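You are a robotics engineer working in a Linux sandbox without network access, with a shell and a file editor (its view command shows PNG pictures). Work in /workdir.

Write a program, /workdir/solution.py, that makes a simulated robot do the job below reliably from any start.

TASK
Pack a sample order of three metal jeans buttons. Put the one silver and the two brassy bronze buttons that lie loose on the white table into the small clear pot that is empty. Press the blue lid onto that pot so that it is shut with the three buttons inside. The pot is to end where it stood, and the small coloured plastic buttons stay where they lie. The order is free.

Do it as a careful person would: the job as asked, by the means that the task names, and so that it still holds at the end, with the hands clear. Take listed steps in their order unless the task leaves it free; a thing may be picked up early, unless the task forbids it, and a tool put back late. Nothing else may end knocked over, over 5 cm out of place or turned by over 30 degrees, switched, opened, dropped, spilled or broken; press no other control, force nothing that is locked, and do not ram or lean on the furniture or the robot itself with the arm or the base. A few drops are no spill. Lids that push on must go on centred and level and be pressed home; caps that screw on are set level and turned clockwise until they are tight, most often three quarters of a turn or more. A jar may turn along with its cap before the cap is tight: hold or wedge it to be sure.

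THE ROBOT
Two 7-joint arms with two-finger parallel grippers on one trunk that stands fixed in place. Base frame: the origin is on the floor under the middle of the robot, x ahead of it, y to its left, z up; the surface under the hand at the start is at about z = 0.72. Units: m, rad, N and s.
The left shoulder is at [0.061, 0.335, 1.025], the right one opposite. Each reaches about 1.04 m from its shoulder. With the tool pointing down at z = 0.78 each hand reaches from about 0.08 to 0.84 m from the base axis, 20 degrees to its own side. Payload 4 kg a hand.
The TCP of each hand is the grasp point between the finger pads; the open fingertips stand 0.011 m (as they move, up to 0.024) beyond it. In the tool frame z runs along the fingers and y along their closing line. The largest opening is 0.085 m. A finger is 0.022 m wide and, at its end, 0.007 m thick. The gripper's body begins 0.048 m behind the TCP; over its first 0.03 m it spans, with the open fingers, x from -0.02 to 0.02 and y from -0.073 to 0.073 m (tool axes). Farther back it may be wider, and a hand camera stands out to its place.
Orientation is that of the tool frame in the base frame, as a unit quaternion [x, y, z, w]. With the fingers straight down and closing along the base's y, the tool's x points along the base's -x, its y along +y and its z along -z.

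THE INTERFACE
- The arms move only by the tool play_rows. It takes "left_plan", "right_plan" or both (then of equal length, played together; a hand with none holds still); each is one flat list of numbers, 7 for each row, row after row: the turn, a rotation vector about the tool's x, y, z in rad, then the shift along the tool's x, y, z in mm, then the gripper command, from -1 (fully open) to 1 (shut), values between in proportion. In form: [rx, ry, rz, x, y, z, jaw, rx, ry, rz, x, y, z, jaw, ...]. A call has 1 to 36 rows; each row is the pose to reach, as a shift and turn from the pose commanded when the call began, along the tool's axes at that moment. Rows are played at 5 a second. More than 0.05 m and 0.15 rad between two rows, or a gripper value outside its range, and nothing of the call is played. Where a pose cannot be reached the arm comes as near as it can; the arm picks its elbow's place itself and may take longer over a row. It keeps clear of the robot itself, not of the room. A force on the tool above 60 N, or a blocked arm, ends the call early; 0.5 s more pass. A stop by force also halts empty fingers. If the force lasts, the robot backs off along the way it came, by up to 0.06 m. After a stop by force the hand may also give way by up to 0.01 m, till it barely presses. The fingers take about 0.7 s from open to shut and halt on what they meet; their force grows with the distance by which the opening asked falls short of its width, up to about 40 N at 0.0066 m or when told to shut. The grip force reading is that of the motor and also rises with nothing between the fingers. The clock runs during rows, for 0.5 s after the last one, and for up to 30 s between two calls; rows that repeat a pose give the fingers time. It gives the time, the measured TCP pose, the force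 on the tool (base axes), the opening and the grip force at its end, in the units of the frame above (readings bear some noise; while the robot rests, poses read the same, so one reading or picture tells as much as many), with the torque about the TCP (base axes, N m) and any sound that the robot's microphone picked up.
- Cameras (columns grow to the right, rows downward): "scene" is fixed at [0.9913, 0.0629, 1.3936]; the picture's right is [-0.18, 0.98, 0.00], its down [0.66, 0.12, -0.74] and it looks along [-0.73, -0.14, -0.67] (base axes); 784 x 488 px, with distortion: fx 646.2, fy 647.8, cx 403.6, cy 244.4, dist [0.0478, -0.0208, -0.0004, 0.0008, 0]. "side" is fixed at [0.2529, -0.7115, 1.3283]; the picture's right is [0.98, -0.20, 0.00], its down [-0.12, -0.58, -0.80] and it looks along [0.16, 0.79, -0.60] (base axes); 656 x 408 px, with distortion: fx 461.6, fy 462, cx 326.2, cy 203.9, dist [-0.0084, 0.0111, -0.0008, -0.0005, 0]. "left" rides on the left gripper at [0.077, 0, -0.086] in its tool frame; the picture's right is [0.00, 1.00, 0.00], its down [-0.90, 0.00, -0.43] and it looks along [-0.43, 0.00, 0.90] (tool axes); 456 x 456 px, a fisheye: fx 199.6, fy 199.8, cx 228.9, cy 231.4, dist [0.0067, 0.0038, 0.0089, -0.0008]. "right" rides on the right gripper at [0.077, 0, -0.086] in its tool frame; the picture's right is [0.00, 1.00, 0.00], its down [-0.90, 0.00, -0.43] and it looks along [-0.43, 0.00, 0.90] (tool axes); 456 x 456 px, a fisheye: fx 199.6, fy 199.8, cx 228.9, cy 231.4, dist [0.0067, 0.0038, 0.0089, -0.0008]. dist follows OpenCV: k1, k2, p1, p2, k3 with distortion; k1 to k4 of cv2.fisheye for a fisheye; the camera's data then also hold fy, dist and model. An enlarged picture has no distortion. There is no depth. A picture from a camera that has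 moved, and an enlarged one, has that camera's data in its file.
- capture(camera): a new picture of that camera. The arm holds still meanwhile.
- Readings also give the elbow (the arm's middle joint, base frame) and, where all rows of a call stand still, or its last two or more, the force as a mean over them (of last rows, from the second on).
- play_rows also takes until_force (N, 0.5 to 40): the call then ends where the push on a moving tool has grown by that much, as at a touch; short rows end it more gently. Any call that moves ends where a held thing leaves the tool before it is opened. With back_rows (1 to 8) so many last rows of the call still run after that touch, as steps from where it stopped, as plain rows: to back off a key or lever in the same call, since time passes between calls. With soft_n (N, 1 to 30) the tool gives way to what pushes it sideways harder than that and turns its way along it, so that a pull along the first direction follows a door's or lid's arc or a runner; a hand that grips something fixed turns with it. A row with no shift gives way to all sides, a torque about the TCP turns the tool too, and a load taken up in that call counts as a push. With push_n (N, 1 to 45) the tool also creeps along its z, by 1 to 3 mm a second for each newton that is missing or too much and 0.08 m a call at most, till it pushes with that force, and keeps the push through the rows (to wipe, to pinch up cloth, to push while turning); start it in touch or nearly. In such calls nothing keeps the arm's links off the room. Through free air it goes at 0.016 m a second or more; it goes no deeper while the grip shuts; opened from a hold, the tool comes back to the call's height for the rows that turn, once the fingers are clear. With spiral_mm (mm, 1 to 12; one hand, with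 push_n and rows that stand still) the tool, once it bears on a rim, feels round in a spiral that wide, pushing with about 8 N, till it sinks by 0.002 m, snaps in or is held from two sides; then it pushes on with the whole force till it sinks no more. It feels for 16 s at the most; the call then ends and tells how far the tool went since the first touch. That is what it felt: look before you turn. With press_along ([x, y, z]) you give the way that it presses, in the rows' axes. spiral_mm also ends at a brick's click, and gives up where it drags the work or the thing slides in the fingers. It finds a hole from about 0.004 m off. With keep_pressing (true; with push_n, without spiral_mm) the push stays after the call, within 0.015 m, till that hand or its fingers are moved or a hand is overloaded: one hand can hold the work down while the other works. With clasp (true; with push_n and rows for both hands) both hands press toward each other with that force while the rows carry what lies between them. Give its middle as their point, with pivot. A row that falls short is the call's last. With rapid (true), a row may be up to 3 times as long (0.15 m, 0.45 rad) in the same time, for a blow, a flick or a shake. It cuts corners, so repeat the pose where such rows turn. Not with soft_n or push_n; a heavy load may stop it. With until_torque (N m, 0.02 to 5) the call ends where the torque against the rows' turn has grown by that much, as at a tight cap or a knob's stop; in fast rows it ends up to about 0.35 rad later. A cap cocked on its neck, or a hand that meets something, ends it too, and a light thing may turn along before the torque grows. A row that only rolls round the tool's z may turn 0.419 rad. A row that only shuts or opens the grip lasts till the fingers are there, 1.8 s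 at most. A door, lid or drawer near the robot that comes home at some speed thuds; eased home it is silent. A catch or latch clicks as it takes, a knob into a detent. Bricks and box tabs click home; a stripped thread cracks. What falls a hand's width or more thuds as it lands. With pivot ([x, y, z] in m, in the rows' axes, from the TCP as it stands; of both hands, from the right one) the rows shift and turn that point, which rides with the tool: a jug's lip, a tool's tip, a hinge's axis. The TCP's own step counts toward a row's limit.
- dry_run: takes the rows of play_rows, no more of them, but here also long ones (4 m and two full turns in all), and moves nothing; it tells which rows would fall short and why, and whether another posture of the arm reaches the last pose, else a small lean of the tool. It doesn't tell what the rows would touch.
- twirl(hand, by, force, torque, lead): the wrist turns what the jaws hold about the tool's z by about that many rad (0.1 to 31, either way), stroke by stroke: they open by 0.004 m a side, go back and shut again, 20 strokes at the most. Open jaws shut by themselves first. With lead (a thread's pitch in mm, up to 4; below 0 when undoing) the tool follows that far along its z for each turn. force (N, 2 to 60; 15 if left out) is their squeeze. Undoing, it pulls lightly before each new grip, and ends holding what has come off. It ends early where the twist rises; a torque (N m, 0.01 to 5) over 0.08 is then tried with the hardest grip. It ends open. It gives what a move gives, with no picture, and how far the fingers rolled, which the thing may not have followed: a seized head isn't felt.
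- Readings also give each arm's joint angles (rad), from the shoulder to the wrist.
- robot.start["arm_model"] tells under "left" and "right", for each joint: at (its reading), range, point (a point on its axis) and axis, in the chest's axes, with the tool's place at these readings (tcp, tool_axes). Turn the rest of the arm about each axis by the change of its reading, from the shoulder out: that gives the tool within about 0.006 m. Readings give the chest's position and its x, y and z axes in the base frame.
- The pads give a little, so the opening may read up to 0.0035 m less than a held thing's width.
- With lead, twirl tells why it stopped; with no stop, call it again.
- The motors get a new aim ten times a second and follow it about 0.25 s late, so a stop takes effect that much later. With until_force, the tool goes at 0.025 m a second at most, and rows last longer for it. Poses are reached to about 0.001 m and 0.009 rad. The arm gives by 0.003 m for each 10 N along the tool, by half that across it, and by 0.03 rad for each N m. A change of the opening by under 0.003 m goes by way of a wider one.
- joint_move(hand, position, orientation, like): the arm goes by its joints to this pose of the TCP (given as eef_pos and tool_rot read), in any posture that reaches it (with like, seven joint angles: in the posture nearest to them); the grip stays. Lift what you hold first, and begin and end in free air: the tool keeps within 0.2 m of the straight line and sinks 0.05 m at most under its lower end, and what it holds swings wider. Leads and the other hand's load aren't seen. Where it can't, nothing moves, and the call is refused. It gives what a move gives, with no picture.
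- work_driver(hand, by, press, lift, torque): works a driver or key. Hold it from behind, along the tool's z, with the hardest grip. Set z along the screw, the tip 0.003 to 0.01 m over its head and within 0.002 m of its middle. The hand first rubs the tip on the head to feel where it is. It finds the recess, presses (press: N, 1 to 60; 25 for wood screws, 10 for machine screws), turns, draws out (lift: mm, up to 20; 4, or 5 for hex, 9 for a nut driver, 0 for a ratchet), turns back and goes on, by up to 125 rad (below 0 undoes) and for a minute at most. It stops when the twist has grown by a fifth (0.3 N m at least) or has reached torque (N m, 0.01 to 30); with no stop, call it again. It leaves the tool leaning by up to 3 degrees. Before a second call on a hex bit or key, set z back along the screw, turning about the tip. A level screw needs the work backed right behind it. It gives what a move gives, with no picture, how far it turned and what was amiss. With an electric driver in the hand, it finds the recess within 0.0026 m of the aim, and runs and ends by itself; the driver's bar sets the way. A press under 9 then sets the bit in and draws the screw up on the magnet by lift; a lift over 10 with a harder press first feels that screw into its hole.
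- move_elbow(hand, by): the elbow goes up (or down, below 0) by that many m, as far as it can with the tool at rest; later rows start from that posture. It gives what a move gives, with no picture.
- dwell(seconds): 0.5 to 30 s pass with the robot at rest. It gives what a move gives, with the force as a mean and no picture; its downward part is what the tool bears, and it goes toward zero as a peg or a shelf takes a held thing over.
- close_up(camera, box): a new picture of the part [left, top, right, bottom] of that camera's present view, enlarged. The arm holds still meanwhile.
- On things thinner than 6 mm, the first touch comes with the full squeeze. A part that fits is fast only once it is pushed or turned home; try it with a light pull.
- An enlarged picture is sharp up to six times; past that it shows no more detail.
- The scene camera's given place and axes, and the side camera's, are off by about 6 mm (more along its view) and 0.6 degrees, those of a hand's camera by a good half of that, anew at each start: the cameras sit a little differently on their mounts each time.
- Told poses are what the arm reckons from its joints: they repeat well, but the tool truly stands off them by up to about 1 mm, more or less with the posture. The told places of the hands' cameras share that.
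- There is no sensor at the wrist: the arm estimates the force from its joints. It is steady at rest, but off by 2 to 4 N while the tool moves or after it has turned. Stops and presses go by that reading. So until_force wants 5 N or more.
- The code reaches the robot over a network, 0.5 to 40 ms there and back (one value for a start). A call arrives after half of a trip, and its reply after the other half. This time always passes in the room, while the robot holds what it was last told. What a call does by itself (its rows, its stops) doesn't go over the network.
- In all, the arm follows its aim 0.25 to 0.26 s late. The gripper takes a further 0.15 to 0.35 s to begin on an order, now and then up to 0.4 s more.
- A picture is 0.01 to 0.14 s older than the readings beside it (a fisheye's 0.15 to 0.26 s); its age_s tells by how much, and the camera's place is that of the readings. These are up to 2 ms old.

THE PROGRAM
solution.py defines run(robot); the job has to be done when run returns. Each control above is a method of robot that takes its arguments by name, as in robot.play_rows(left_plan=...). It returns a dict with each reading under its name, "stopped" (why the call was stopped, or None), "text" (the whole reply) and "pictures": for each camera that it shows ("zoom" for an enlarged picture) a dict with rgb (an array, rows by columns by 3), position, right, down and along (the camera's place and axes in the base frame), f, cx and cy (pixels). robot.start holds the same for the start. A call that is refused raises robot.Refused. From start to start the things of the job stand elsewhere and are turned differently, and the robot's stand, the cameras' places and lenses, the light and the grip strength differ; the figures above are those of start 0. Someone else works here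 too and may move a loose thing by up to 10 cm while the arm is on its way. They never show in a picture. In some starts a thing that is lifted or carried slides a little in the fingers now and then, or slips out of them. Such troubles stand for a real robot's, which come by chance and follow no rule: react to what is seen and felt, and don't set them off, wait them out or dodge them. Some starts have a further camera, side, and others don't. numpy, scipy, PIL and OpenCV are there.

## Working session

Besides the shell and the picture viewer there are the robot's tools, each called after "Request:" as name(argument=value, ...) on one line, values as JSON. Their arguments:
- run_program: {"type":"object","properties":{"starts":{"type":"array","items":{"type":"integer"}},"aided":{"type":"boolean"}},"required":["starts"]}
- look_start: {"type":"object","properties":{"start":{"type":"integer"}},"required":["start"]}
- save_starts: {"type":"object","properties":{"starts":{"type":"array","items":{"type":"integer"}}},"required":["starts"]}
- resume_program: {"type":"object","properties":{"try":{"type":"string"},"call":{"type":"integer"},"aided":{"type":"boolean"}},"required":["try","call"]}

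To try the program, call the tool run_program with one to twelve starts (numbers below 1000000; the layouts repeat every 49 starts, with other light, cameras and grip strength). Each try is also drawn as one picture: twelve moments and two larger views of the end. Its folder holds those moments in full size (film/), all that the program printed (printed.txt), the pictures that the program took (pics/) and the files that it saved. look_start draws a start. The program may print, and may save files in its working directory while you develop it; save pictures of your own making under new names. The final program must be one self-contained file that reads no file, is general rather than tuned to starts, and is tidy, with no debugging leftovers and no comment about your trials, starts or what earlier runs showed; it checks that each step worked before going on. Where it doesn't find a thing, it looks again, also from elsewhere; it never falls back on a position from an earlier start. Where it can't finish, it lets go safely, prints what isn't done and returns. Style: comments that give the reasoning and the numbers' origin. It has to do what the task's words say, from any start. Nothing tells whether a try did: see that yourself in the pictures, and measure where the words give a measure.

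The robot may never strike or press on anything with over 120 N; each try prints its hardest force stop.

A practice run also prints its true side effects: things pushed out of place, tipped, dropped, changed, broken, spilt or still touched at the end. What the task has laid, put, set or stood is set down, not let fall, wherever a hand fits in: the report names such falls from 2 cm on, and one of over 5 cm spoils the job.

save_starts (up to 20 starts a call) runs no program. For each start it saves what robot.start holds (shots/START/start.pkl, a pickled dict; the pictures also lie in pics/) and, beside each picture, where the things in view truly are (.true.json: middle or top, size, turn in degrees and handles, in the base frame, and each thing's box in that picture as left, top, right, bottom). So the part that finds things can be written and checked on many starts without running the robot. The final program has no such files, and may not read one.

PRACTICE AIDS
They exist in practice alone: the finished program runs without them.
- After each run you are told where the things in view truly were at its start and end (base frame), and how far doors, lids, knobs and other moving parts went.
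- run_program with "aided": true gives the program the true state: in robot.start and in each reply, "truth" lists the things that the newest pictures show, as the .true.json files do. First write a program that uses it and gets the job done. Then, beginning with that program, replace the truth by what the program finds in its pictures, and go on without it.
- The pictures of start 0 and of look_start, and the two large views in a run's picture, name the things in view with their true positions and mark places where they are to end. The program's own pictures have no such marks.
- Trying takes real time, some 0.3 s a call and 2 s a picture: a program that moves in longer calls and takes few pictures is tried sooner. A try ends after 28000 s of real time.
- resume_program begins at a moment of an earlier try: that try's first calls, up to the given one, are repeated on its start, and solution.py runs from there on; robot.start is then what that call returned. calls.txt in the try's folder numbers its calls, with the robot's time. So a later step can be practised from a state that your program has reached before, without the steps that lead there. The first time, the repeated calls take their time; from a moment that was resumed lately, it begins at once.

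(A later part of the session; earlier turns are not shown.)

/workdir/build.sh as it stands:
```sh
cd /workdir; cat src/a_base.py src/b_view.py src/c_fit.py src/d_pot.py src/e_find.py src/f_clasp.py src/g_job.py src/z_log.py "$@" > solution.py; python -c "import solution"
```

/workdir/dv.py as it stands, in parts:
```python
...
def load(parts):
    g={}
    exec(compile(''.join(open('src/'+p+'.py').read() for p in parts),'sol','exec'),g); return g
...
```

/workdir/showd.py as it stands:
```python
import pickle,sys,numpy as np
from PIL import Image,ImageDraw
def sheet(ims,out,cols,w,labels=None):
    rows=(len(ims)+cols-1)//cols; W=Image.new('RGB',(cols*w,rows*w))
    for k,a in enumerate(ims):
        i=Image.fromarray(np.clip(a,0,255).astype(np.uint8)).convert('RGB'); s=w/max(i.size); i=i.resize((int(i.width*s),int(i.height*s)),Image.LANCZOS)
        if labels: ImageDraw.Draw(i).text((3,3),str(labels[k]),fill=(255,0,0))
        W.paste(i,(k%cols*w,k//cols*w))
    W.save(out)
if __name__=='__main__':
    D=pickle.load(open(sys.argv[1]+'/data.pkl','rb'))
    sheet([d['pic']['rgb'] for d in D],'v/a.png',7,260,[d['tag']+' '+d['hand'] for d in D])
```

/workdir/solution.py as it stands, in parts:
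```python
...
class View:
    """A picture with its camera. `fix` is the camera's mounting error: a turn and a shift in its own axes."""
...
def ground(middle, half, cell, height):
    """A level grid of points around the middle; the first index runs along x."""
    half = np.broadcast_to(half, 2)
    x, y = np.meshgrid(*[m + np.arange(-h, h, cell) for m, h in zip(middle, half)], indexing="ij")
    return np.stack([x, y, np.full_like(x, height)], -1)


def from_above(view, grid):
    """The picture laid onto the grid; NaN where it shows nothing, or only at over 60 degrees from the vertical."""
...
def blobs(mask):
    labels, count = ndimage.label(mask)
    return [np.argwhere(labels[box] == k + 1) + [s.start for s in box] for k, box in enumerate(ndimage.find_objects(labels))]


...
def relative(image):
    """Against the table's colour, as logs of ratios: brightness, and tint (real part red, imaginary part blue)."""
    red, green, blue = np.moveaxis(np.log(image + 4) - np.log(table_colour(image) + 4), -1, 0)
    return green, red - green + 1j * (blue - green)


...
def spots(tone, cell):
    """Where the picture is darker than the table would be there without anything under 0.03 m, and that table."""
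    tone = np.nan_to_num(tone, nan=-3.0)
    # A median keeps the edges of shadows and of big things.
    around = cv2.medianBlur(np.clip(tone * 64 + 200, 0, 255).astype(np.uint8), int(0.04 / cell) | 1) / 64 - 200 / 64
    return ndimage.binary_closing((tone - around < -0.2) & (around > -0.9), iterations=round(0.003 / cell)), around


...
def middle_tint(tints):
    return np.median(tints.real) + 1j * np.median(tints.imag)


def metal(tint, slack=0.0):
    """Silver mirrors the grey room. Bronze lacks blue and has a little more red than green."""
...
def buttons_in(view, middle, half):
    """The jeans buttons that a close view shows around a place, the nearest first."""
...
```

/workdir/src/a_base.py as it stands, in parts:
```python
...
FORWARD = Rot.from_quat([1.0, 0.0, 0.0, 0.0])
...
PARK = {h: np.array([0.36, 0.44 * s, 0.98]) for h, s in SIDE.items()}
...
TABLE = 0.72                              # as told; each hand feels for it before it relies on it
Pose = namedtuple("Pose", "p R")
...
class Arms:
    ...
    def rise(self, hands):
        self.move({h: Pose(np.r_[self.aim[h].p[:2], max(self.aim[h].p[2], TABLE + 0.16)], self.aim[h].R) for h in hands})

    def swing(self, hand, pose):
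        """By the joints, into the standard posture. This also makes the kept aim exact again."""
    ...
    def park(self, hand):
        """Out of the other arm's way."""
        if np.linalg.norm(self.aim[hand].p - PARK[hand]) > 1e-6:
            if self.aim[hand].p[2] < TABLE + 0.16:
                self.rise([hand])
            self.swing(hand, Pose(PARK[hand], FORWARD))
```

```bash
cd /workdir; python - <<'E'
import re
p='src/a_base.py'; s=open(p).read()
old='''            if self.aim[hand].p[2] < TABLE + 0.16:
                self.rise([hand])
            self.swing(hand, Pose(PARK[hand], FORWARD))
'''
new='''            if self.aim[hand].p[2] < TABLE + 0.16:
                try:
                    self.rise([hand])
                except Trouble:             # at a joint's stop; the swing gets it out of that, if it is above the pots
                    if self.aim[hand].p[2] < TABLE + 0.1:
                        raise
            self.swing(hand, Pose(PARK[hand], FORWARD))
'''
assert old in s
open(p,'w').write(s.replace(old,new))
E
sh build.sh
```

```text
(no output)
```

Request:
run_program(starts=[2,3,17,9])

```text
start 2: the program ran to its end; ended at 418 s after 292 calls; force stops 0; side effects: none; picture: runs/031_start2/film.png
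truly, at the start (base frame, m): 20 mm jeans button middle [0.429, -0.225, 0.724], turned -130.0 degrees; stock pot middle [0.487, -0.011, 0.742], turned -14.0 degrees; 17 mm bronze jeans button middle [0.211, -0.161, 0.724], turned 43.0 degrees; 17 mm bronze jeans button middle [0.299, 0.024, 0.724], turned -151.0 degrees; pot lid middle [0.52, 0.15, 0.725], turned 90.0 degrees; 13 mm shank button middle [0.7, -0.21, 0.723], turned 140.0 degrees; folded cloth middle [0.588, -0.538, 0.722], its own corners [[0.712, -0.656, 0.721], [0.712, -0.413, 0.721], [0.646, -0.412, 0.722], [0.637, -0.664, 0.721]], 61% lying open; packing slip middle [0.67, 0.145, 0.72], its own corners [[0.707, 0.093, 0.72], [0.707, 0.197, 0.72], [0.633, 0.197, 0.72], [0.633, 0.093, 0.72]], 100% lying open; marker cap middle [0.665, 0.06, 0.73], turned 80.0 degrees
truly, at the end (base frame, m): 20 mm jeans button middle [0.492, 0.011, 0.727], turned -42.0 degrees; stock pot middle [0.487, -0.01, 0.742], turned -13.0 degrees; 17 mm bronze jeans button middle [0.466, -0.005, 0.727], turned 49.0 degrees; 17 mm bronze jeans button middle [0.484, -0.015, 0.728], turned -145.0 degrees; folded cloth middle [0.588, -0.538, 0.722], its own corners [[0.712, -0.656, 0.721], [0.712, -0.413, 0.721], [0.646, -0.412, 0.722], [0.637, -0.664, 0.721]], 61% lying open; big tub lid middle [0.305, -0.75, 0.725], turned 90.0 degrees
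truly, parts that move: digital scale tare button slides from 0 (shut) to 2 (open) mm: -0 at the start, -0 to -0 on the way, -0 at the end
Setback: stopped in row 6 (left hand): the held thing left the tool; the commanded pose is now the measured one
Setback: no further loose button is to be seen
Setback: no further loose button is to be seen
Done: the three buttons are in the pot and the lid has snapped shut.

start 3: the program ran to its end; ended at 344 s after 233 calls; force stops 0; side effects: none; picture: runs/031_start3/film.png
truly, at the start (base frame, m): 20 mm jeans button middle [0.301, -0.422, 0.724], turned -141.0 degrees; stock pot middle [0.54, -0.019, 0.742], turned 5.0 degrees; 17 mm bronze jeans button middle [0.361, 0.057, 0.724], turned -140.0 degrees; 17 mm bronze jeans button middle [0.298, 0.041, 0.724], turned 100.0 degrees; pot lid middle [0.52, 0.15, 0.725], turned 90.0 degrees; marker cap middle [0.665, 0.06, 0.73], turned 80.0 degrees; packing slip middle [0.67, 0.145, 0.72], its own corners [[0.707, 0.093, 0.72], [0.707, 0.197, 0.72], [0.633, 0.197, 0.72], [0.633, 0.093, 0.72]], 100% lying open; folded cloth middle [0.588, -0.538, 0.722], its own corners [[0.712, -0.656, 0.721], [0.712, -0.413, 0.721], [0.646, -0.412, 0.722], [0.637, -0.664, 0.721]], 61% lying open; 20 mm bronze jeans button middle [0.787, -0.036, 0.727], turned -150.0 degrees; marker pen middle [0.714, 0.053, 0.729], turned 80.0 degrees; 20 mm bronze jeans button middle [0.787, -0.014, 0.727], turned -98.0 degrees; sorting pot middle [0.805, -0.025, 0.742], turned 84.0 degrees; digital scale middle [0.865, -0.2, 0.729], turned 86.0 degrees
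truly, at the end (base frame, m): 20 mm jeans button middle [0.539, -0.018, 0.727], turned -112.0 degrees; stock pot middle [0.54, -0.019, 0.742], turned 5.0 degrees; 17 mm bronze jeans button middle [0.518, -0.019, 0.727], turned -131.0 degrees; 17 mm bronze jeans button middle [0.565, -0.017, 0.727], turned -80.0 degrees; folded cloth middle [0.588, -0.538, 0.722], its own corners [[0.712, -0.656, 0.721], [0.712, -0.413, 0.721], [0.646, -0.412, 0.722], [0.637, -0.664, 0.721]], 61% lying open; big tub lid middle [0.305, -0.75, 0.725], turned 90.0 degrees
Setback: stopped in row 9 (left hand): the held thing left the tool; the commanded pose is now the measured one
Done: the three buttons are in the pot and the lid has snapped shut.

start 17: the program ran to its end; ended at 315 s after 209 calls; force stops 0; side effects: none; picture: runs/031_start17/film.png
truly, at the start (base frame, m): 20 mm jeans button middle [0.275, -0.245, 0.724], turned -43.0 degrees; stock pot middle [0.522, 0.02, 0.742], turned 52.0 degrees; 17 mm bronze jeans button middle [0.366, -0.024, 0.724], turned 54.0 degrees; 17 mm bronze jeans button middle [0.361, 0.019, 0.724], turned 5.0 degrees; pot lid middle [0.52, 0.15, 0.725], turned 90.0 degrees; packing slip middle [0.67, 0.145, 0.72], its own corners [[0.707, 0.093, 0.72], [0.707, 0.197, 0.72], [0.633, 0.197, 0.72], [0.633, 0.093, 0.72]], 100% lying open; marker cap middle [0.665, 0.06, 0.73], turned 80.0 degrees; 13 mm shank button middle [0.7, -0.21, 0.723], turned 140.0 degrees; marker pen middle [0.714, 0.053, 0.729], turned 80.0 degrees; ink pad middle [0.8, 0.145, 0.728], turned 90.0 degrees; 20 mm bronze jeans button middle [0.787, -0.036, 0.727], turned -150.0 degrees
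truly, at the end (base frame, m): 20 mm jeans button middle [0.537, 0.008, 0.727], turned -97.0 degrees; stock pot middle [0.52, 0.021, 0.742], turned 52.0 degrees; folded cloth middle [0.587, -0.538, 0.722], its own corners [[0.712, -0.656, 0.721], [0.712, -0.413, 0.721], [0.646, -0.412, 0.722], [0.636, -0.664, 0.721]], 61% lying open; big tub lid middle [0.305, -0.75, 0.725], turned 90.0 degrees
Done: the three buttons are in the pot and the lid has snapped shut.

start 9: the program ran to its end; ended at 290 s after 196 calls; force stops 0; side effects: none; picture: runs/031_start9/film.png
truly, at the start (base frame, m): 20 mm jeans button middle [0.338, -0.09, 0.724], turned -88.0 degrees; stock pot middle [0.59, -0.249, 0.742], turned 146.0 degrees; 17 mm bronze jeans button middle [0.261, -0.06, 0.724], turned 60.0 degrees; 17 mm bronze jeans button middle [0.377, -0.135, 0.724], turned -75.0 degrees; folded cloth middle [0.638, -0.488, 0.722], its own corners [[0.762, -0.606, 0.721], [0.762, -0.363, 0.721], [0.696, -0.362, 0.722], [0.687, -0.614, 0.721]], 61% lying open; pot lid middle [0.57, 0.2, 0.725], turned 90.0 degrees; marker cap middle [0.715, 0.11, 0.73], turned 80.0 degrees; packing slip middle [0.72, 0.195, 0.72], its own corners [[0.757, 0.143, 0.72], [0.757, 0.247, 0.72], [0.683, 0.247, 0.72], [0.683, 0.143, 0.72]], 100% lying open; marker pen middle [0.764, 0.103, 0.729], turned 80.0 degrees; big button tub middle [0.836, -0.53, 0.764], turned 89.0 degrees; 17 mm jeans button middle [0.833, -0.513, 0.728], turned -23.0 degrees; 14 mm shank button middle [0.84, -0.304, 0.723], turned 172.0 degrees; 13 mm shank button middle [0.75, -0.16, 0.723], turned 140.0 degrees; 17 mm jeans button middle [0.858, -0.56, 0.741], turned 8.0 degrees; 20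 mm bronze jeans button middle [0.837, 0.036, 0.727], turned -98.0 degrees; big tub lid middle [0.355, -0.7, 0.725], turned 90.0 degrees
truly, at the end (base frame, m): 20 mm jeans button middle [0.57, -0.238, 0.727], turned -121.0 degrees; stock pot middle [0.589, -0.251, 0.742], turned 146.0 degrees; 17 mm bronze jeans button middle [0.588, -0.252, 0.727], turned 27.0 degrees; 17 mm bronze jeans button middle [0.607, -0.264, 0.727], turned -93.0 degrees; big tub lid middle [0.355, -0.7, 0.725], turned 90.0 degrees; pot lid middle [0.589, -0.251, 0.764], turned 57.0 degrees; folded cloth middle [0.638, -0.488, 0.722], its own corners [[0.762, -0.606, 0.721], [0.762, -0.363, 0.721], [0.696, -0.362, 0.722], [0.687, -0.614, 0.721]], 61% lying open
Done: the three buttons are in the pot and the lid has snapped shut.
```

```bash
cd /workdir; cat runs/031_start2/log.txt | cut -c1-220; ls runs/031_start2 runs/031_start2/film
```

```text
calibrate left 1.0 [0.5202 0.1502 0.72  ]
calibrate right 1.0 [0.5205 0.1503 0.72  ]
survey [[6.0, ([0.302, 0.024])], [6.0, ([ 0.431, -0.222])], [5.0, ([ 0.213, -0.159])], [1.0, ([ 0.791, -0.033])], [1.0, ([ 0.792, -0.009])], [1.0, ([ 0.83 , -0.016])]]
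pot right [ 0.4879 -0.0106] -13.9 1.0
button left [0.3023 0.0238] [[([0.2996, 0.024 ]), 'bronze', None]]
lifted 0.0005 0.0068
pot left [ 0.4875 -0.011 ] -14.1 0.9512
pot right [ 0.4877 -0.0104] -13.9 1.0
packed []
button right [ 0.4307 -0.2222] [[([ 0.4305, -0.2252]), 'silver', None]]
lifted 0.0003 0.006
pot right [ 0.4872 -0.0092] -14.1 0.9939
down [ 0.0003 -0.0004 -0.0005] 0.006
pot right [ 0.4879 -0.0101] -13.9 1.0
packed [['silver', None]]
button left [ 0.2128 -0.1592] [[([ 0.2118, -0.1618]), 'bronze', None]]
lifted 0.0007 0.006
pot left [ 0.4874 -0.0108] -14.1 0.9573
down [0.0003 0.0002 0.0019] 0.0056
pot left [ 0.4872 -0.0108] -14.2 1.0
packed [['bronze', None], ['silver', None]]
button right [ 0.7913 -0.0334] []
button right [ 0.7922 -0.0094] []
button right [ 0.8295 -0.016 ] []
pot right [ 0.4877 -0.0102] -13.9 1.0
packed [['bronze', None], ['silver', None]]
survey [[4.4, ([ 0.467, -0.005])], [4.4, ([0.493, 0.011])], [2.0, ([ 0.487, -0.016])], [1.1, ([ 0.792, -0.034])], [1.0, ([ 0.792, -0.009])], [1.0, ([ 0.83 , -0.014])]]
pot right [ 0.4875 -0.0102] -13.9 1.0
packed [['bronze', None], ['silver', None]]
button right [ 0.792 -0.034] []
button right [ 0.792  -0.0087] []
button right [ 0.8303 -0.0145] []
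pot right [ 0.4877 -0.01  ] -13.8 1.0
packed [['silver', None], ['bronze', None]]
survey [[5.4, ([ 0.476, -0.01 ])], [4.4, ([0.493, 0.01 ])], [2.0, ([ 0.488, -0.014])], [1.0, ([ 0.791, -0.01 ])], [1.0, ([ 0.791, -0.033])], [1.0, ([ 0.83 , -0.013])], [0.7, ([0.434, 0.249])]]
pot right [ 0.4877 -0.0103] -13.9 1.0
packed [['bronze', 2.1996], ['bronze', None], ['silver', None]]
room [0.5201 0.1502 0.72  ] -0.0133 -0.0064
slid 180 0.11 [0.4101 0.1502 0.72  ]
room [0.4054 0.149  0.72  ] -0.2672 0.0297
lid [ 0.1 -0.2  0.6] [-0.1 -0.   0.2] [0.81 0.8 ]
lid [ 0.4 -0.9  0. ] [ 0.1 -0.1  0.3] [0.7  0.69]
lid [-0.1  0.4 -0.2] [-0.   0.5 -0.1] [0.95 0.97 0.69 0.69]
lid [-0.4  0.5 -0.1] [-0.   0.3 -0.9] [0.95 0.98 0.43 0.43 0.69 0.7 ]
lid [ 0.  -0.1 -0.6] [-1.   0.5  0.9] [0.69 0.69]
hooked True [ 0.4908 -0.0191  0.7612] [ 0.0002  0.0003 -0.0013]
loose lid [ 0.4878 -0.0099  0.7602] [  0.4855   0.2474 -12.6087] [1.0, 1.0, 1.0]
press 0.0002 [ 0.0014  0.0009 -0.0012] [0.5 0.6 2.6] ['snap']
after -0.0011
runs/031_start2:
calls.txt
film
film.png
log.txt
pics
printed.txt
solution.py

runs/031_start2/film:
00_0s.png
01_28s.png
02_53s.png
03_74s.png
04_100s.png
05_124s.png
06_156s.png
07_197s.png
08_244s.png
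09_277s.png
10_343s.png
11_418s.png
```

View /workdir/runs/031_start2/film.png

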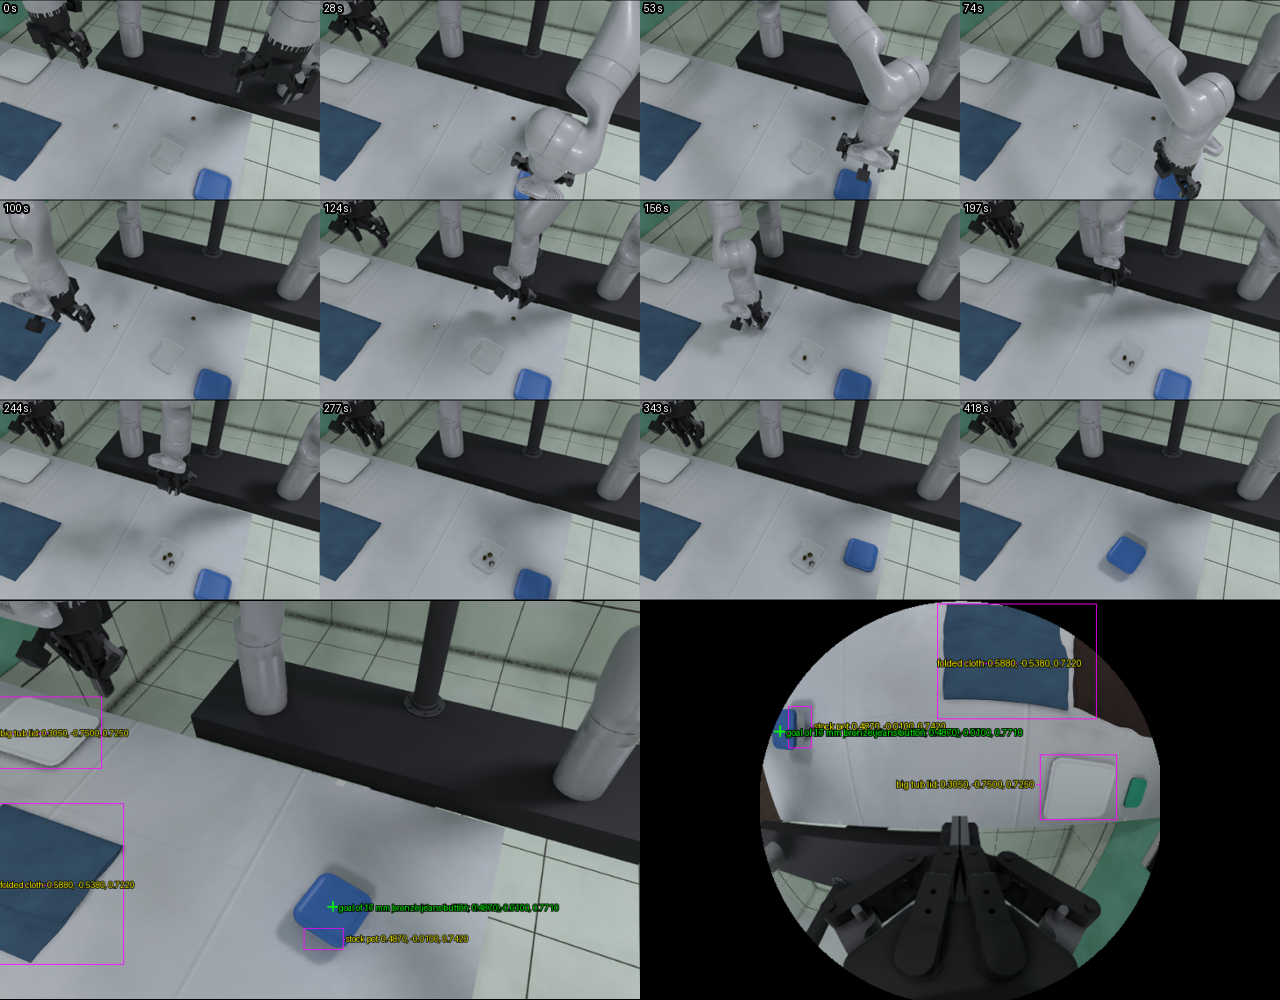

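```bash
cd /workdir; cut -c1-200 runs/031_start2/calls.txt | sed -n 66,100p; ls runs/031_start2/pics | grep -v json | tr '\n' ' '; cat dv.py; cat mont.py
```

```text
66 103.4 s dry_run
67 106.2 s play_rows
68 106.2 s capture
69 107.8 s joint_move
70 107.8 s capture
71 107.8 s capture
72 111.2 s dry_run
73 115.1 s play_rows
74 115.1 s close_up
75 115.9 s play_rows
76 119.2 s joint_move
77 119.3 s dry_run
78 124.0 s play_rows
79 124.1 s close_up
80 126.5 s play_rows
81 126.5 s close_up
82 128.3 s play_rows
83 130.4 s play_rows
84 131.1 s play_rows
85 132.9 s play_rows
86 134.0 s play_rows
87 136.6 s play_rows
88 136.6 s close_up
89 138.2 s play_rows
90 139.3 s play_rows
91 143.0 s joint_move
92 143.1 s dry_run
93 147.0 s play_rows
94 147.0 s close_up
95 147.3 s dry_run
96 150.4 s play_rows
97 150.4 s close_up
98 152.2 s play_rows
99 152.3 s close_up
100 154.1 s play_rows
000_left.png 000_right.png 000_scene.png 000_side.png 007_left.png 009_zoom.png 013_zoom.png 016_zoom.png 020_zoom.png 023_zoom.png 027_zoom.png 031_zoom.png 037_right.png 040_zoom.png 044_zoom.png 047_zoom.png 051_zoom.png 054_zoom.png 058_zoom.png 062_zoom.png 068_left.png 072_left.png 077_right.png 080_right.png 084_right.png 086_scene.png 087_side.png 091_zoom.png 097_zoom.png 099_zoom.png 107_zoom.png 115_zoom.png 118_zoom.png 120_zoom.png 129_zoom.png 137_zoom.png 143_zoom.png 145_zoom.png 153_zoom.png 160_zoom.png 166_zoom.png 167_right.png 170_zoom.png 171_right.png 174_zoom.png 175_right.png 181_zoom.png 186_left.png 190_left.png 194_right.png 197_right.png 201_right.png 203_scene.png 204_side.png 207_zoom.png 210_zoom.png 211_right.png 214_zoom.png 215_right.png 218_zoom.png 219_right.png 225_zoom.png 230_left.png 234_left.png 238_right.png 241_right.png 244_right.png 246_scene.png 247_side.png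 250_zoom.png 255_left.png 257_zoom.png 265_left.png 267_zoom.png 274_zoom.png 275_zoom.png 279_zoom.png 280_zoom.png 283_zoom.png 284_zoom.png 285_zoom.png 286_zoom.png 290_zoom.png 291_zoom.png 292_zoom.png 293_zoom.png 297_zoom.png 298_zoom.png 307_right.png 309_zoom.png 312_zoom.png 315_zoom.png 318_zoom.png import pickle,glob,sys,time,numpy as np
from showd import sheet
def load(parts):
    g={}
    exec(compile(''.join(open('src/'+p+'.py').read() for p in parts),'sol','exec'),g); return g
def sets():
    for f in sorted(glob.glob('runs/01[34]_start*/data.pkl'),key=lambda f:int(f.split('start')[1].split('/')[0])):
        yield int(f.split('start')[1].split('/')[0]),pickle.load(open(f,'rb'))
def tru(d,n):
    return [t for t in d['truth'] if t['name']==n]
def pic(d):
    from scipy.spatial.transform import Rotation as Rot
    p=dict(d['pic']); p['position']=d['tool'][0]+Rot.from_quat(d['tool'][1]).apply([0.077,0,-0.086]); return p
import sys,glob
from PIL import Image, ImageDraw
def mont(files,out,cols=3,w=520):
    ims=[Image.open(f).convert('RGB') for f in files]
    h=max(int(i.height*w/i.width) for i in ims)
    rows=(len(ims)+cols-1)//cols
    W=Image.new('RGB',(cols*w,rows*h))
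    for k,(i,f) in enumerate(zip(ims,files)):
        i=i.resize((w,int(i.height*w/i.width)),Image.LANCZOS)
        ImageDraw.Draw(i).text((3,3),'/'.join(f.split('/')[-3::2]),fill=(255,0,0))
        W.paste(i,(k%cols*w,k//cols*h))
    W.save(out)
if __name__=='__main__':
    mont(sys.argv[4:],sys.argv[1],int(sys.argv[2]),int(sys.argv[3]))
```

```bash
cd /workdir; P=runs/031_start2/pics; python mont.py v/a.png 4 400 $P/099_zoom.png $P/107_zoom.png $P/115_zoom.png $P/137_zoom.png $P/160_zoom.png $P/181_zoom.png $P/225_zoom.png $P/250_zoom.png; cat $P/115_zoom.json
```

```text
{"position": [0.5276, 0.005, 0.9502], "right": [0.3232, -0.9463, 0.004], "down": [-0.8552, -0.2902, 0.4295], "along": [-0.4053, -0.1422, -0.9031], "f": 451.3, "cx": 227.6, "cy": 379.1, "age_s": 0.161}
```

View /workdir/v/a.png

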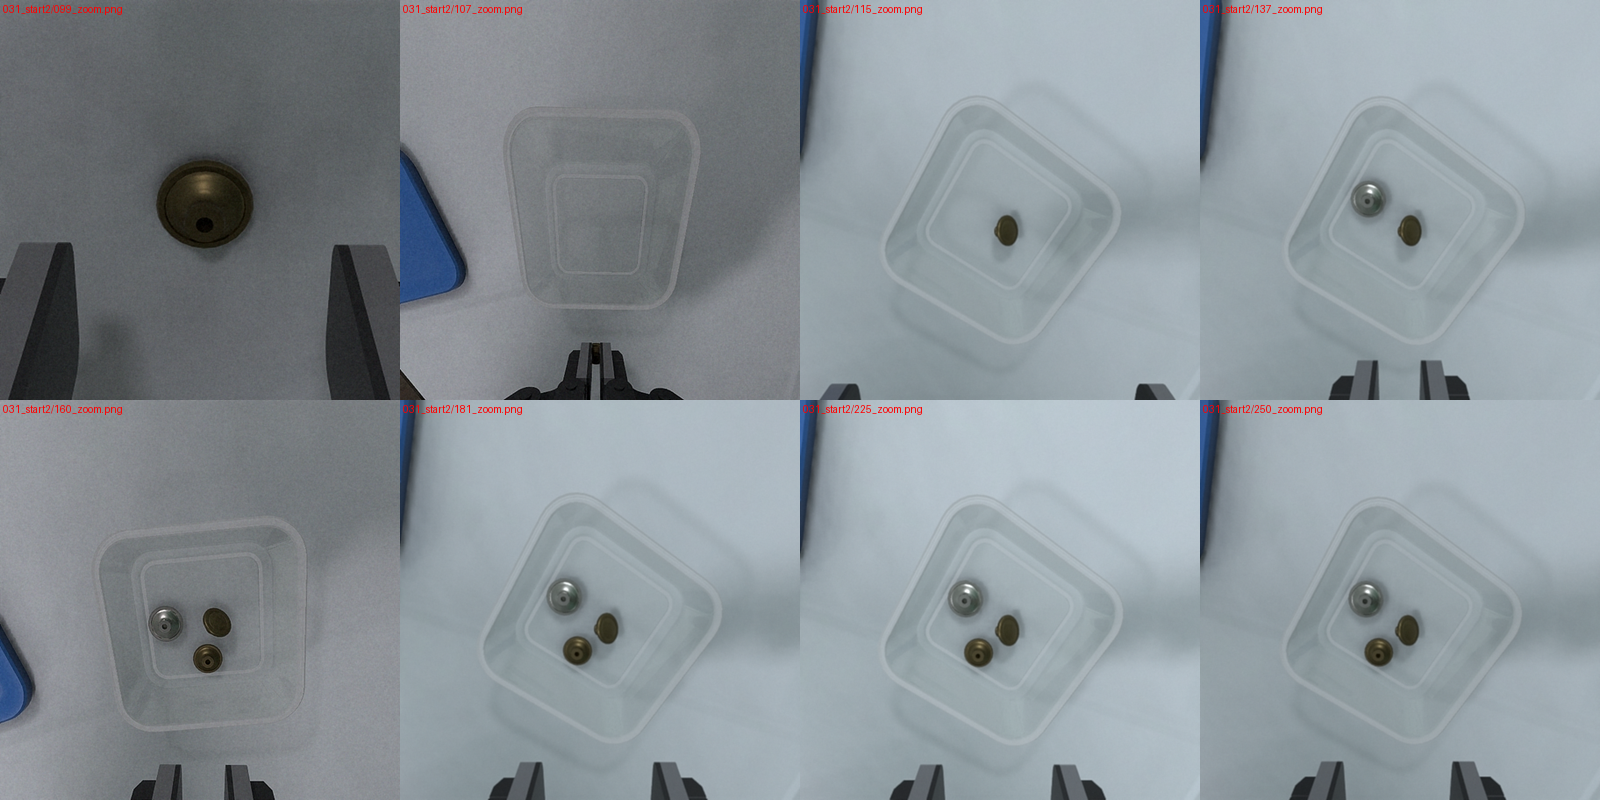

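```bash
cd /workdir; cat > t10.py <<'E'
import json,sys,numpy as np
from PIL import Image
import solution as S
from solution import *
def pic(f):
    d=json.load(open(f.replace('.png','.json')))
    d={k:(np.array(v) if isinstance(v,list) else v) for k,v in d.items()}
    d['rgb']=np.array(Image.open(f).convert('RGB')); return View(d)
if __name__=='__main__':
  for n in (115,137,160,181,225,250):
    view=pic(f'runs/031_start2/pics/{n}_zoom.png'); middle=np.array([.4877,-.0103,.765]); half=.045
    cell=.0004
    grid = ground(middle[:2], half + 0.012, cell, TABLE + 0.002)
    tone, tint = relative(from_above(view, grid))
    dark = ndimage.binary_fill_holes(spots(tone, cell)[0])
    print(n,[(b.kind,b.across) for b in buttons_in(view,middle,half)])
    for cells in blobs(ndimage.binary_opening(dark, iterations=4)):
        centre, sides, degrees = cv2.minAreaRect(grid[tuple(cells.T)][:, :2].astype(np.float32))
        t=middle_tint(tint[tuple(cells.T)])
        print('   ',np.round(centre,3),np.round(sides,4),metal(t),np.round(t,2),np.nanstd(tone[tuple(cells.T)]).round(3),np.median(tone[tuple(cells.T)]).round(2))
E
python t10.py
```

```text
115 []
    [ 0.488 -0.015] [0.017  0.0161] bronze (0.09-0.35j) 0.334 -1.09
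137 [('silver', None)]
    [ 0.488 -0.015] [0.017  0.0164] bronze (0.09-0.34j) 0.332 -1.06
    [0.497 0.013] [0.0192 0.0212] silver -0.06j 0.231 -0.5
160 [('bronze', None), ('silver', None)]
    [ 0.479 -0.013] [0.0189 0.0403] bronze (0.11-0.39j) 0.387 -1.07
    [0.496 0.008] [0.0195 0.0204] silver (0.01-0.06j) 0.262 -0.51
181 [('bronze', None), ('silver', None)]
    [ 0.48  -0.008] [0.0174 0.0396] bronze (0.1-0.36j) 0.348 -0.99
    [0.497 0.013] [0.019  0.0212] silver -0.05j 0.235 -0.48
225 [('bronze', None), ('silver', None)]
    [ 0.479 -0.009] [0.0175 0.0397] bronze (0.1-0.36j) 0.336 -1.0
    [0.496 0.013] [0.019  0.0212] silver -0.06j 0.227 -0.49
250 [('bronze', None), ('silver', None)]
    [ 0.479 -0.009] [0.0178 0.0397] bronze (0.1-0.36j) 0.346 -0.99
    [0.497 0.013] [0.019  0.0209] silver -0.05j 0.242 -0.49
```

```bash
cd /workdir; for s in 2 3 17 9; do stat -c '%y %n' runs/031_start$s/pics/000_left.png runs/031_start$s/solution.py runs/031_start$s/film.png runs/031_start$s/log.txt; done; nproc; for s in 3 17 9; do echo; cut -c1-160 runs/031_start$s/log.txt | grep -v '^pot\|^lid'; done
```

```text
1970-01-01 00:00:00.000000000 +0000 runs/031_start2/pics/000_left.png
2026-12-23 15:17:56.264642052 +0000 runs/031_start2/solution.py
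1970-01-01 00:00:00.000000000 +0000 runs/031_start2/film.png
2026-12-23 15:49:24.963567978 +0000 runs/031_start2/log.txt
1970-01-01 00:00:00.000000000 +0000 runs/031_start3/pics/000_left.png
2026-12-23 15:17:53.850518494 +0000 runs/031_start3/solution.py
1970-01-01 00:00:00.000000000 +0000 runs/031_start3/film.png
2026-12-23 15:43:39.724829203 +0000 runs/031_start3/log.txt
1970-01-01 00:00:00.000000000 +0000 runs/031_start17/pics/000_left.png
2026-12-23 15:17:46.037570412 +0000 runs/031_start17/solution.py
1970-01-01 00:00:00.000000000 +0000 runs/031_start17/film.png
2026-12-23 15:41:46.847651193 +0000 runs/031_start17/log.txt
1970-01-01 00:00:00.000000000 +0000 runs/031_start9/pics/000_left.png
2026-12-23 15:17:54.878028575 +0000 runs/031_start9/solution.py
1970-01-01 00:00:00.000000000 +0000 runs/031_start9/film.png
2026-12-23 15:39:52.062102910 +0000 runs/031_start9/log.txt
2

calibrate left 0.9891 [0.52   0.1502 0.72  ]
calibrate right 1.0 [0.5206 0.15   0.72  ]
survey [[6.3, ([0.302, 0.041])], [6.0, ([0.365, 0.058])], [4.0, ([ 0.305, -0.419])], [1.0, ([ 0.422, -0.118])], [0.8, ([0.643, 0.13 ])], [0.6, ([0.678, 0.075])]
button left [0.3015 0.0413] [[([0.2981, 0.0407]), 'bronze', None]]
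lifted 0.0004 0.0065
packed [['bronze', None]]
button left [0.3646 0.0575] [[([0.3616, 0.0565]), 'bronze', None]]
lifted 0.0005 0.0065
down [-0.0005  0.0008 -0.0001] 0.0065
packed [['bronze', None], ['bronze', None]]
button right [ 0.3047 -0.4187] [[([ 0.3021, -0.4225]), 'silver', None]]
lifted 0.0006 0.0068
down [ 0.0005 -0.0007  0.001 ] 0.0061
packed [['silver', None], ['bronze', None], ['bronze', None]]
room [0.52   0.1501 0.72  ] 0.1881 0.0005
slid 180 0.06 [0.46   0.1499 0.72  ]
room [0.4564 0.149  0.72  ] 0.5305 0.0251
hooked False [ 0.5471 -0.0252  0.7627] [ 0.0013 -0.0003  0.0009]
hooked True [ 0.5538 -0.0307  0.761 ] [ 0.0004 -0.0001 -0.0009]
loose lid [ 0.5406 -0.0187  0.7599] [0.2974 0.2324 5.2448] [1.0, 1.0, 1.0]
press 0.0001 [ 0.0006  0.0007 -0.0011] [1.3 0.1 3.9] ['snap']
after -0.0011

calibrate left 1.0 [0.5202 0.1499 0.72  ]
calibrate right 0.9946 [0.5207 0.1495 0.72  ]
survey [[5.3, ([ 0.369, -0.022])], [5.0, ([0.364, 0.02 ])], [4.8, ([ 0.278, -0.242])], [1.0, ([ 0.416, -0.114])], [0.8, ([0.642, 0.15 ])], [0.8, ([0.655, 0.109]
button right [ 0.369  -0.0224] [[([ 0.3672, -0.0242]), 'bronze', None]]
lifted 0.0002 0.006
down [-0.0007  0.     -0.0004] 0.006
packed [['bronze', None]]
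button left [0.3641 0.0195] [[([0.3615, 0.0189]), 'bronze', None]]
lifted 0.0003 0.006
down [0.0003 0.0002 0.    ] 0.006
packed [['bronze', None], ['bronze', None]]
button left [ 0.2783 -0.2417] [[([ 0.276 , -0.2463]), 'silver', None]]
lifted 0.0002 0.006
down [-0.0001 -0.0001  0.    ] 0.006
packed [['silver', None], ['bronze', None], ['bronze', None]]
room [0.5201 0.1498 0.72  ] 0.1433 -0.0135
slid 180 0.09 [0.4301 0.1496 0.72  ]
room [0.4254 0.1497 0.72  ] 0.2183 0.029
hooked True [0.5218 0.0108 0.761 ] [-0.0001  0.0002 -0.0013]
loose lid [0.5218 0.0198 0.76  ] [  0.1998   0.0231 -37.6149] [1.0, 1.0, 1.0]
press 0.0003 [ 0.0005 -0.0009 -0.001 ] [-0.2  0.3  2.1] ['snap']
after -0.0011

calibrate left 1.0 [0.5697 0.2007 0.72  ]
calibrate right 1.0 [0.5706 0.2005 0.72  ]
survey [[6.0, ([ 0.378, -0.131])], [5.3, ([ 0.34 , -0.087])], [4.3, ([ 0.264, -0.059])], [1.0, ([ 0.79 , -0.246])], [0.8, ([0.718, 0.215])], [0.6, ([0.699, 0.11
button right [ 0.3785 -0.1315] [[([ 0.3783, -0.1345]), 'bronze', None]]
lifted 0.0002 0.0059
down [-0.0005 -0.0008 -0.0002] 0.0059
packed [['bronze', None]]
button right [ 0.3398 -0.0872] [[([ 0.3387, -0.0894]), 'silver', None]]
lifted 0.0004 0.0067
down [ 0.0001 -0.0001  0.    ] 0.0067
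packed [['bronze', None], ['silver', None]]
button right [ 0.264  -0.0595] [[([ 0.2622, -0.0593]), 'bronze', None], [([ 0.245 , -0.0644]), 'silver', 0.5517]]
lifted 0.0004 0.0059
down [-0.0007  0.     -0.0002] 0.0056
packed [['bronze', None], ['bronze', None], ['silver', None]]
room [0.5695 0.2002 0.72  ] 0.3187 0.2329
hooked True [ 0.5908 -0.2575  0.7616] [ 0.0011  0.0006 -0.0002]
loose lid [ 0.5901 -0.2503  0.76  ] [  0.1597   0.257  -33.4088] [1.0, 1.0, 1.0]
press 0.0 [ 0.0009  0.0002 -0.0014] [ 0.9 -1.5  3.9] ['snap']
after -0.0008
```

```bash
cd /workdir; P=runs/031_start9/pics; ls $P | grep -v json | tr '\n' ' '; echo; grep -n "^lid\|^hooked" runs/031_start3/log.txt; ls runs/028_start3/ runs/028_start3/pics | grep -v json | tr '\n' ' '
```

```text
000_left.png 000_right.png 000_scene.png 000_side.png 007_left.png 009_zoom.png 013_zoom.png 016_zoom.png 020_zoom.png 023_zoom.png 027_zoom.png 031_zoom.png 038_right.png 040_zoom.png 044_zoom.png 047_zoom.png 050_zoom.png 053_zoom.png 057_zoom.png 061_zoom.png 067_left.png 071_left.png 076_right.png 079_right.png 083_right.png 085_scene.png 086_side.png 090_zoom.png 093_zoom.png 095_zoom.png 104_zoom.png 112_zoom.png 115_zoom.png 118_zoom.png 126_zoom.png 134_zoom.png 138_zoom.png 140_zoom.png 148_zoom.png 156_zoom.png 162_left.png 164_zoom.png 171_zoom.png 172_zoom.png 176_zoom.png 177_zoom.png 181_zoom.png 182_zoom.png 183_zoom.png 184_zoom.png 187_zoom.png 188_zoom.png 189_zoom.png 190_zoom.png 195_zoom.png 196_zoom.png 205_right.png 207_zoom.png 210_zoom.png 213_zoom.png 216_zoom.png 
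25:lid [-0.1 -0.3  0.4] [0.1 0.1 0.2] [0.82 0.83]
26:lid [ 0.6 -0.6 -0.9] [ 0.3 -0.  -0.1] [0.7  0.71]
27:lid [-0.6 -0.1  0.9] [-1.4  0.3  1. ] [0.87 0.99 0.71 0.71]
28:lid [0.5 0.4 0.5] [ 0.9  0.1 -0.9] [0.9  0.99 0.37 0.45 0.71 0.72]
29:lid [ 1.3 -0.5  0.9] [-0.5 -4.   0.4] [0.71 0.71]
30:hooked False [ 0.5471 -0.0252  0.7627] [ 0.0013 -0.0003  0.0009]
31:lid [ 0.6 -0.  -0.7] [-0.5 -3.8  0.7] [0.71 0.71]
32:lid [ 0.4 -0.3  1. ] [ 0.4  0.5 -0.2] [0.98 1.   0.71 0.71]
33:lid [-0.7  0.1 -0.5] [-0.5  0.2 -0.1] [0.99 1.   0.37 0.44 0.71 0.71]
34:lid [-0.2  0.1 -0.8] [ 0.4  0.1 -0.1] [0.7  0.72]
35:hooked True [ 0.5538 -0.0307  0.761 ] [ 0.0004 -0.0001 -0.0009]
runs/028_start3/: calls.txt film film.png pics printed.txt solution.py  runs/028_start3/pics: 000_left.png 000_right.png 000_scene.png 000_side.png 005_scene.png 021_right.png 036_right.png 052_right.png 069_right.png 085_right.png 101_right.png 116_right.png 132_right.png 149_left.png 165_left.png 
```

```bash
cd /workdir; P=runs/031_start9/pics; python mont.py v/a.png 3 450 $P/138_zoom.png $P/140_zoom.png $P/079_right.png
```

```text
(no output)
```

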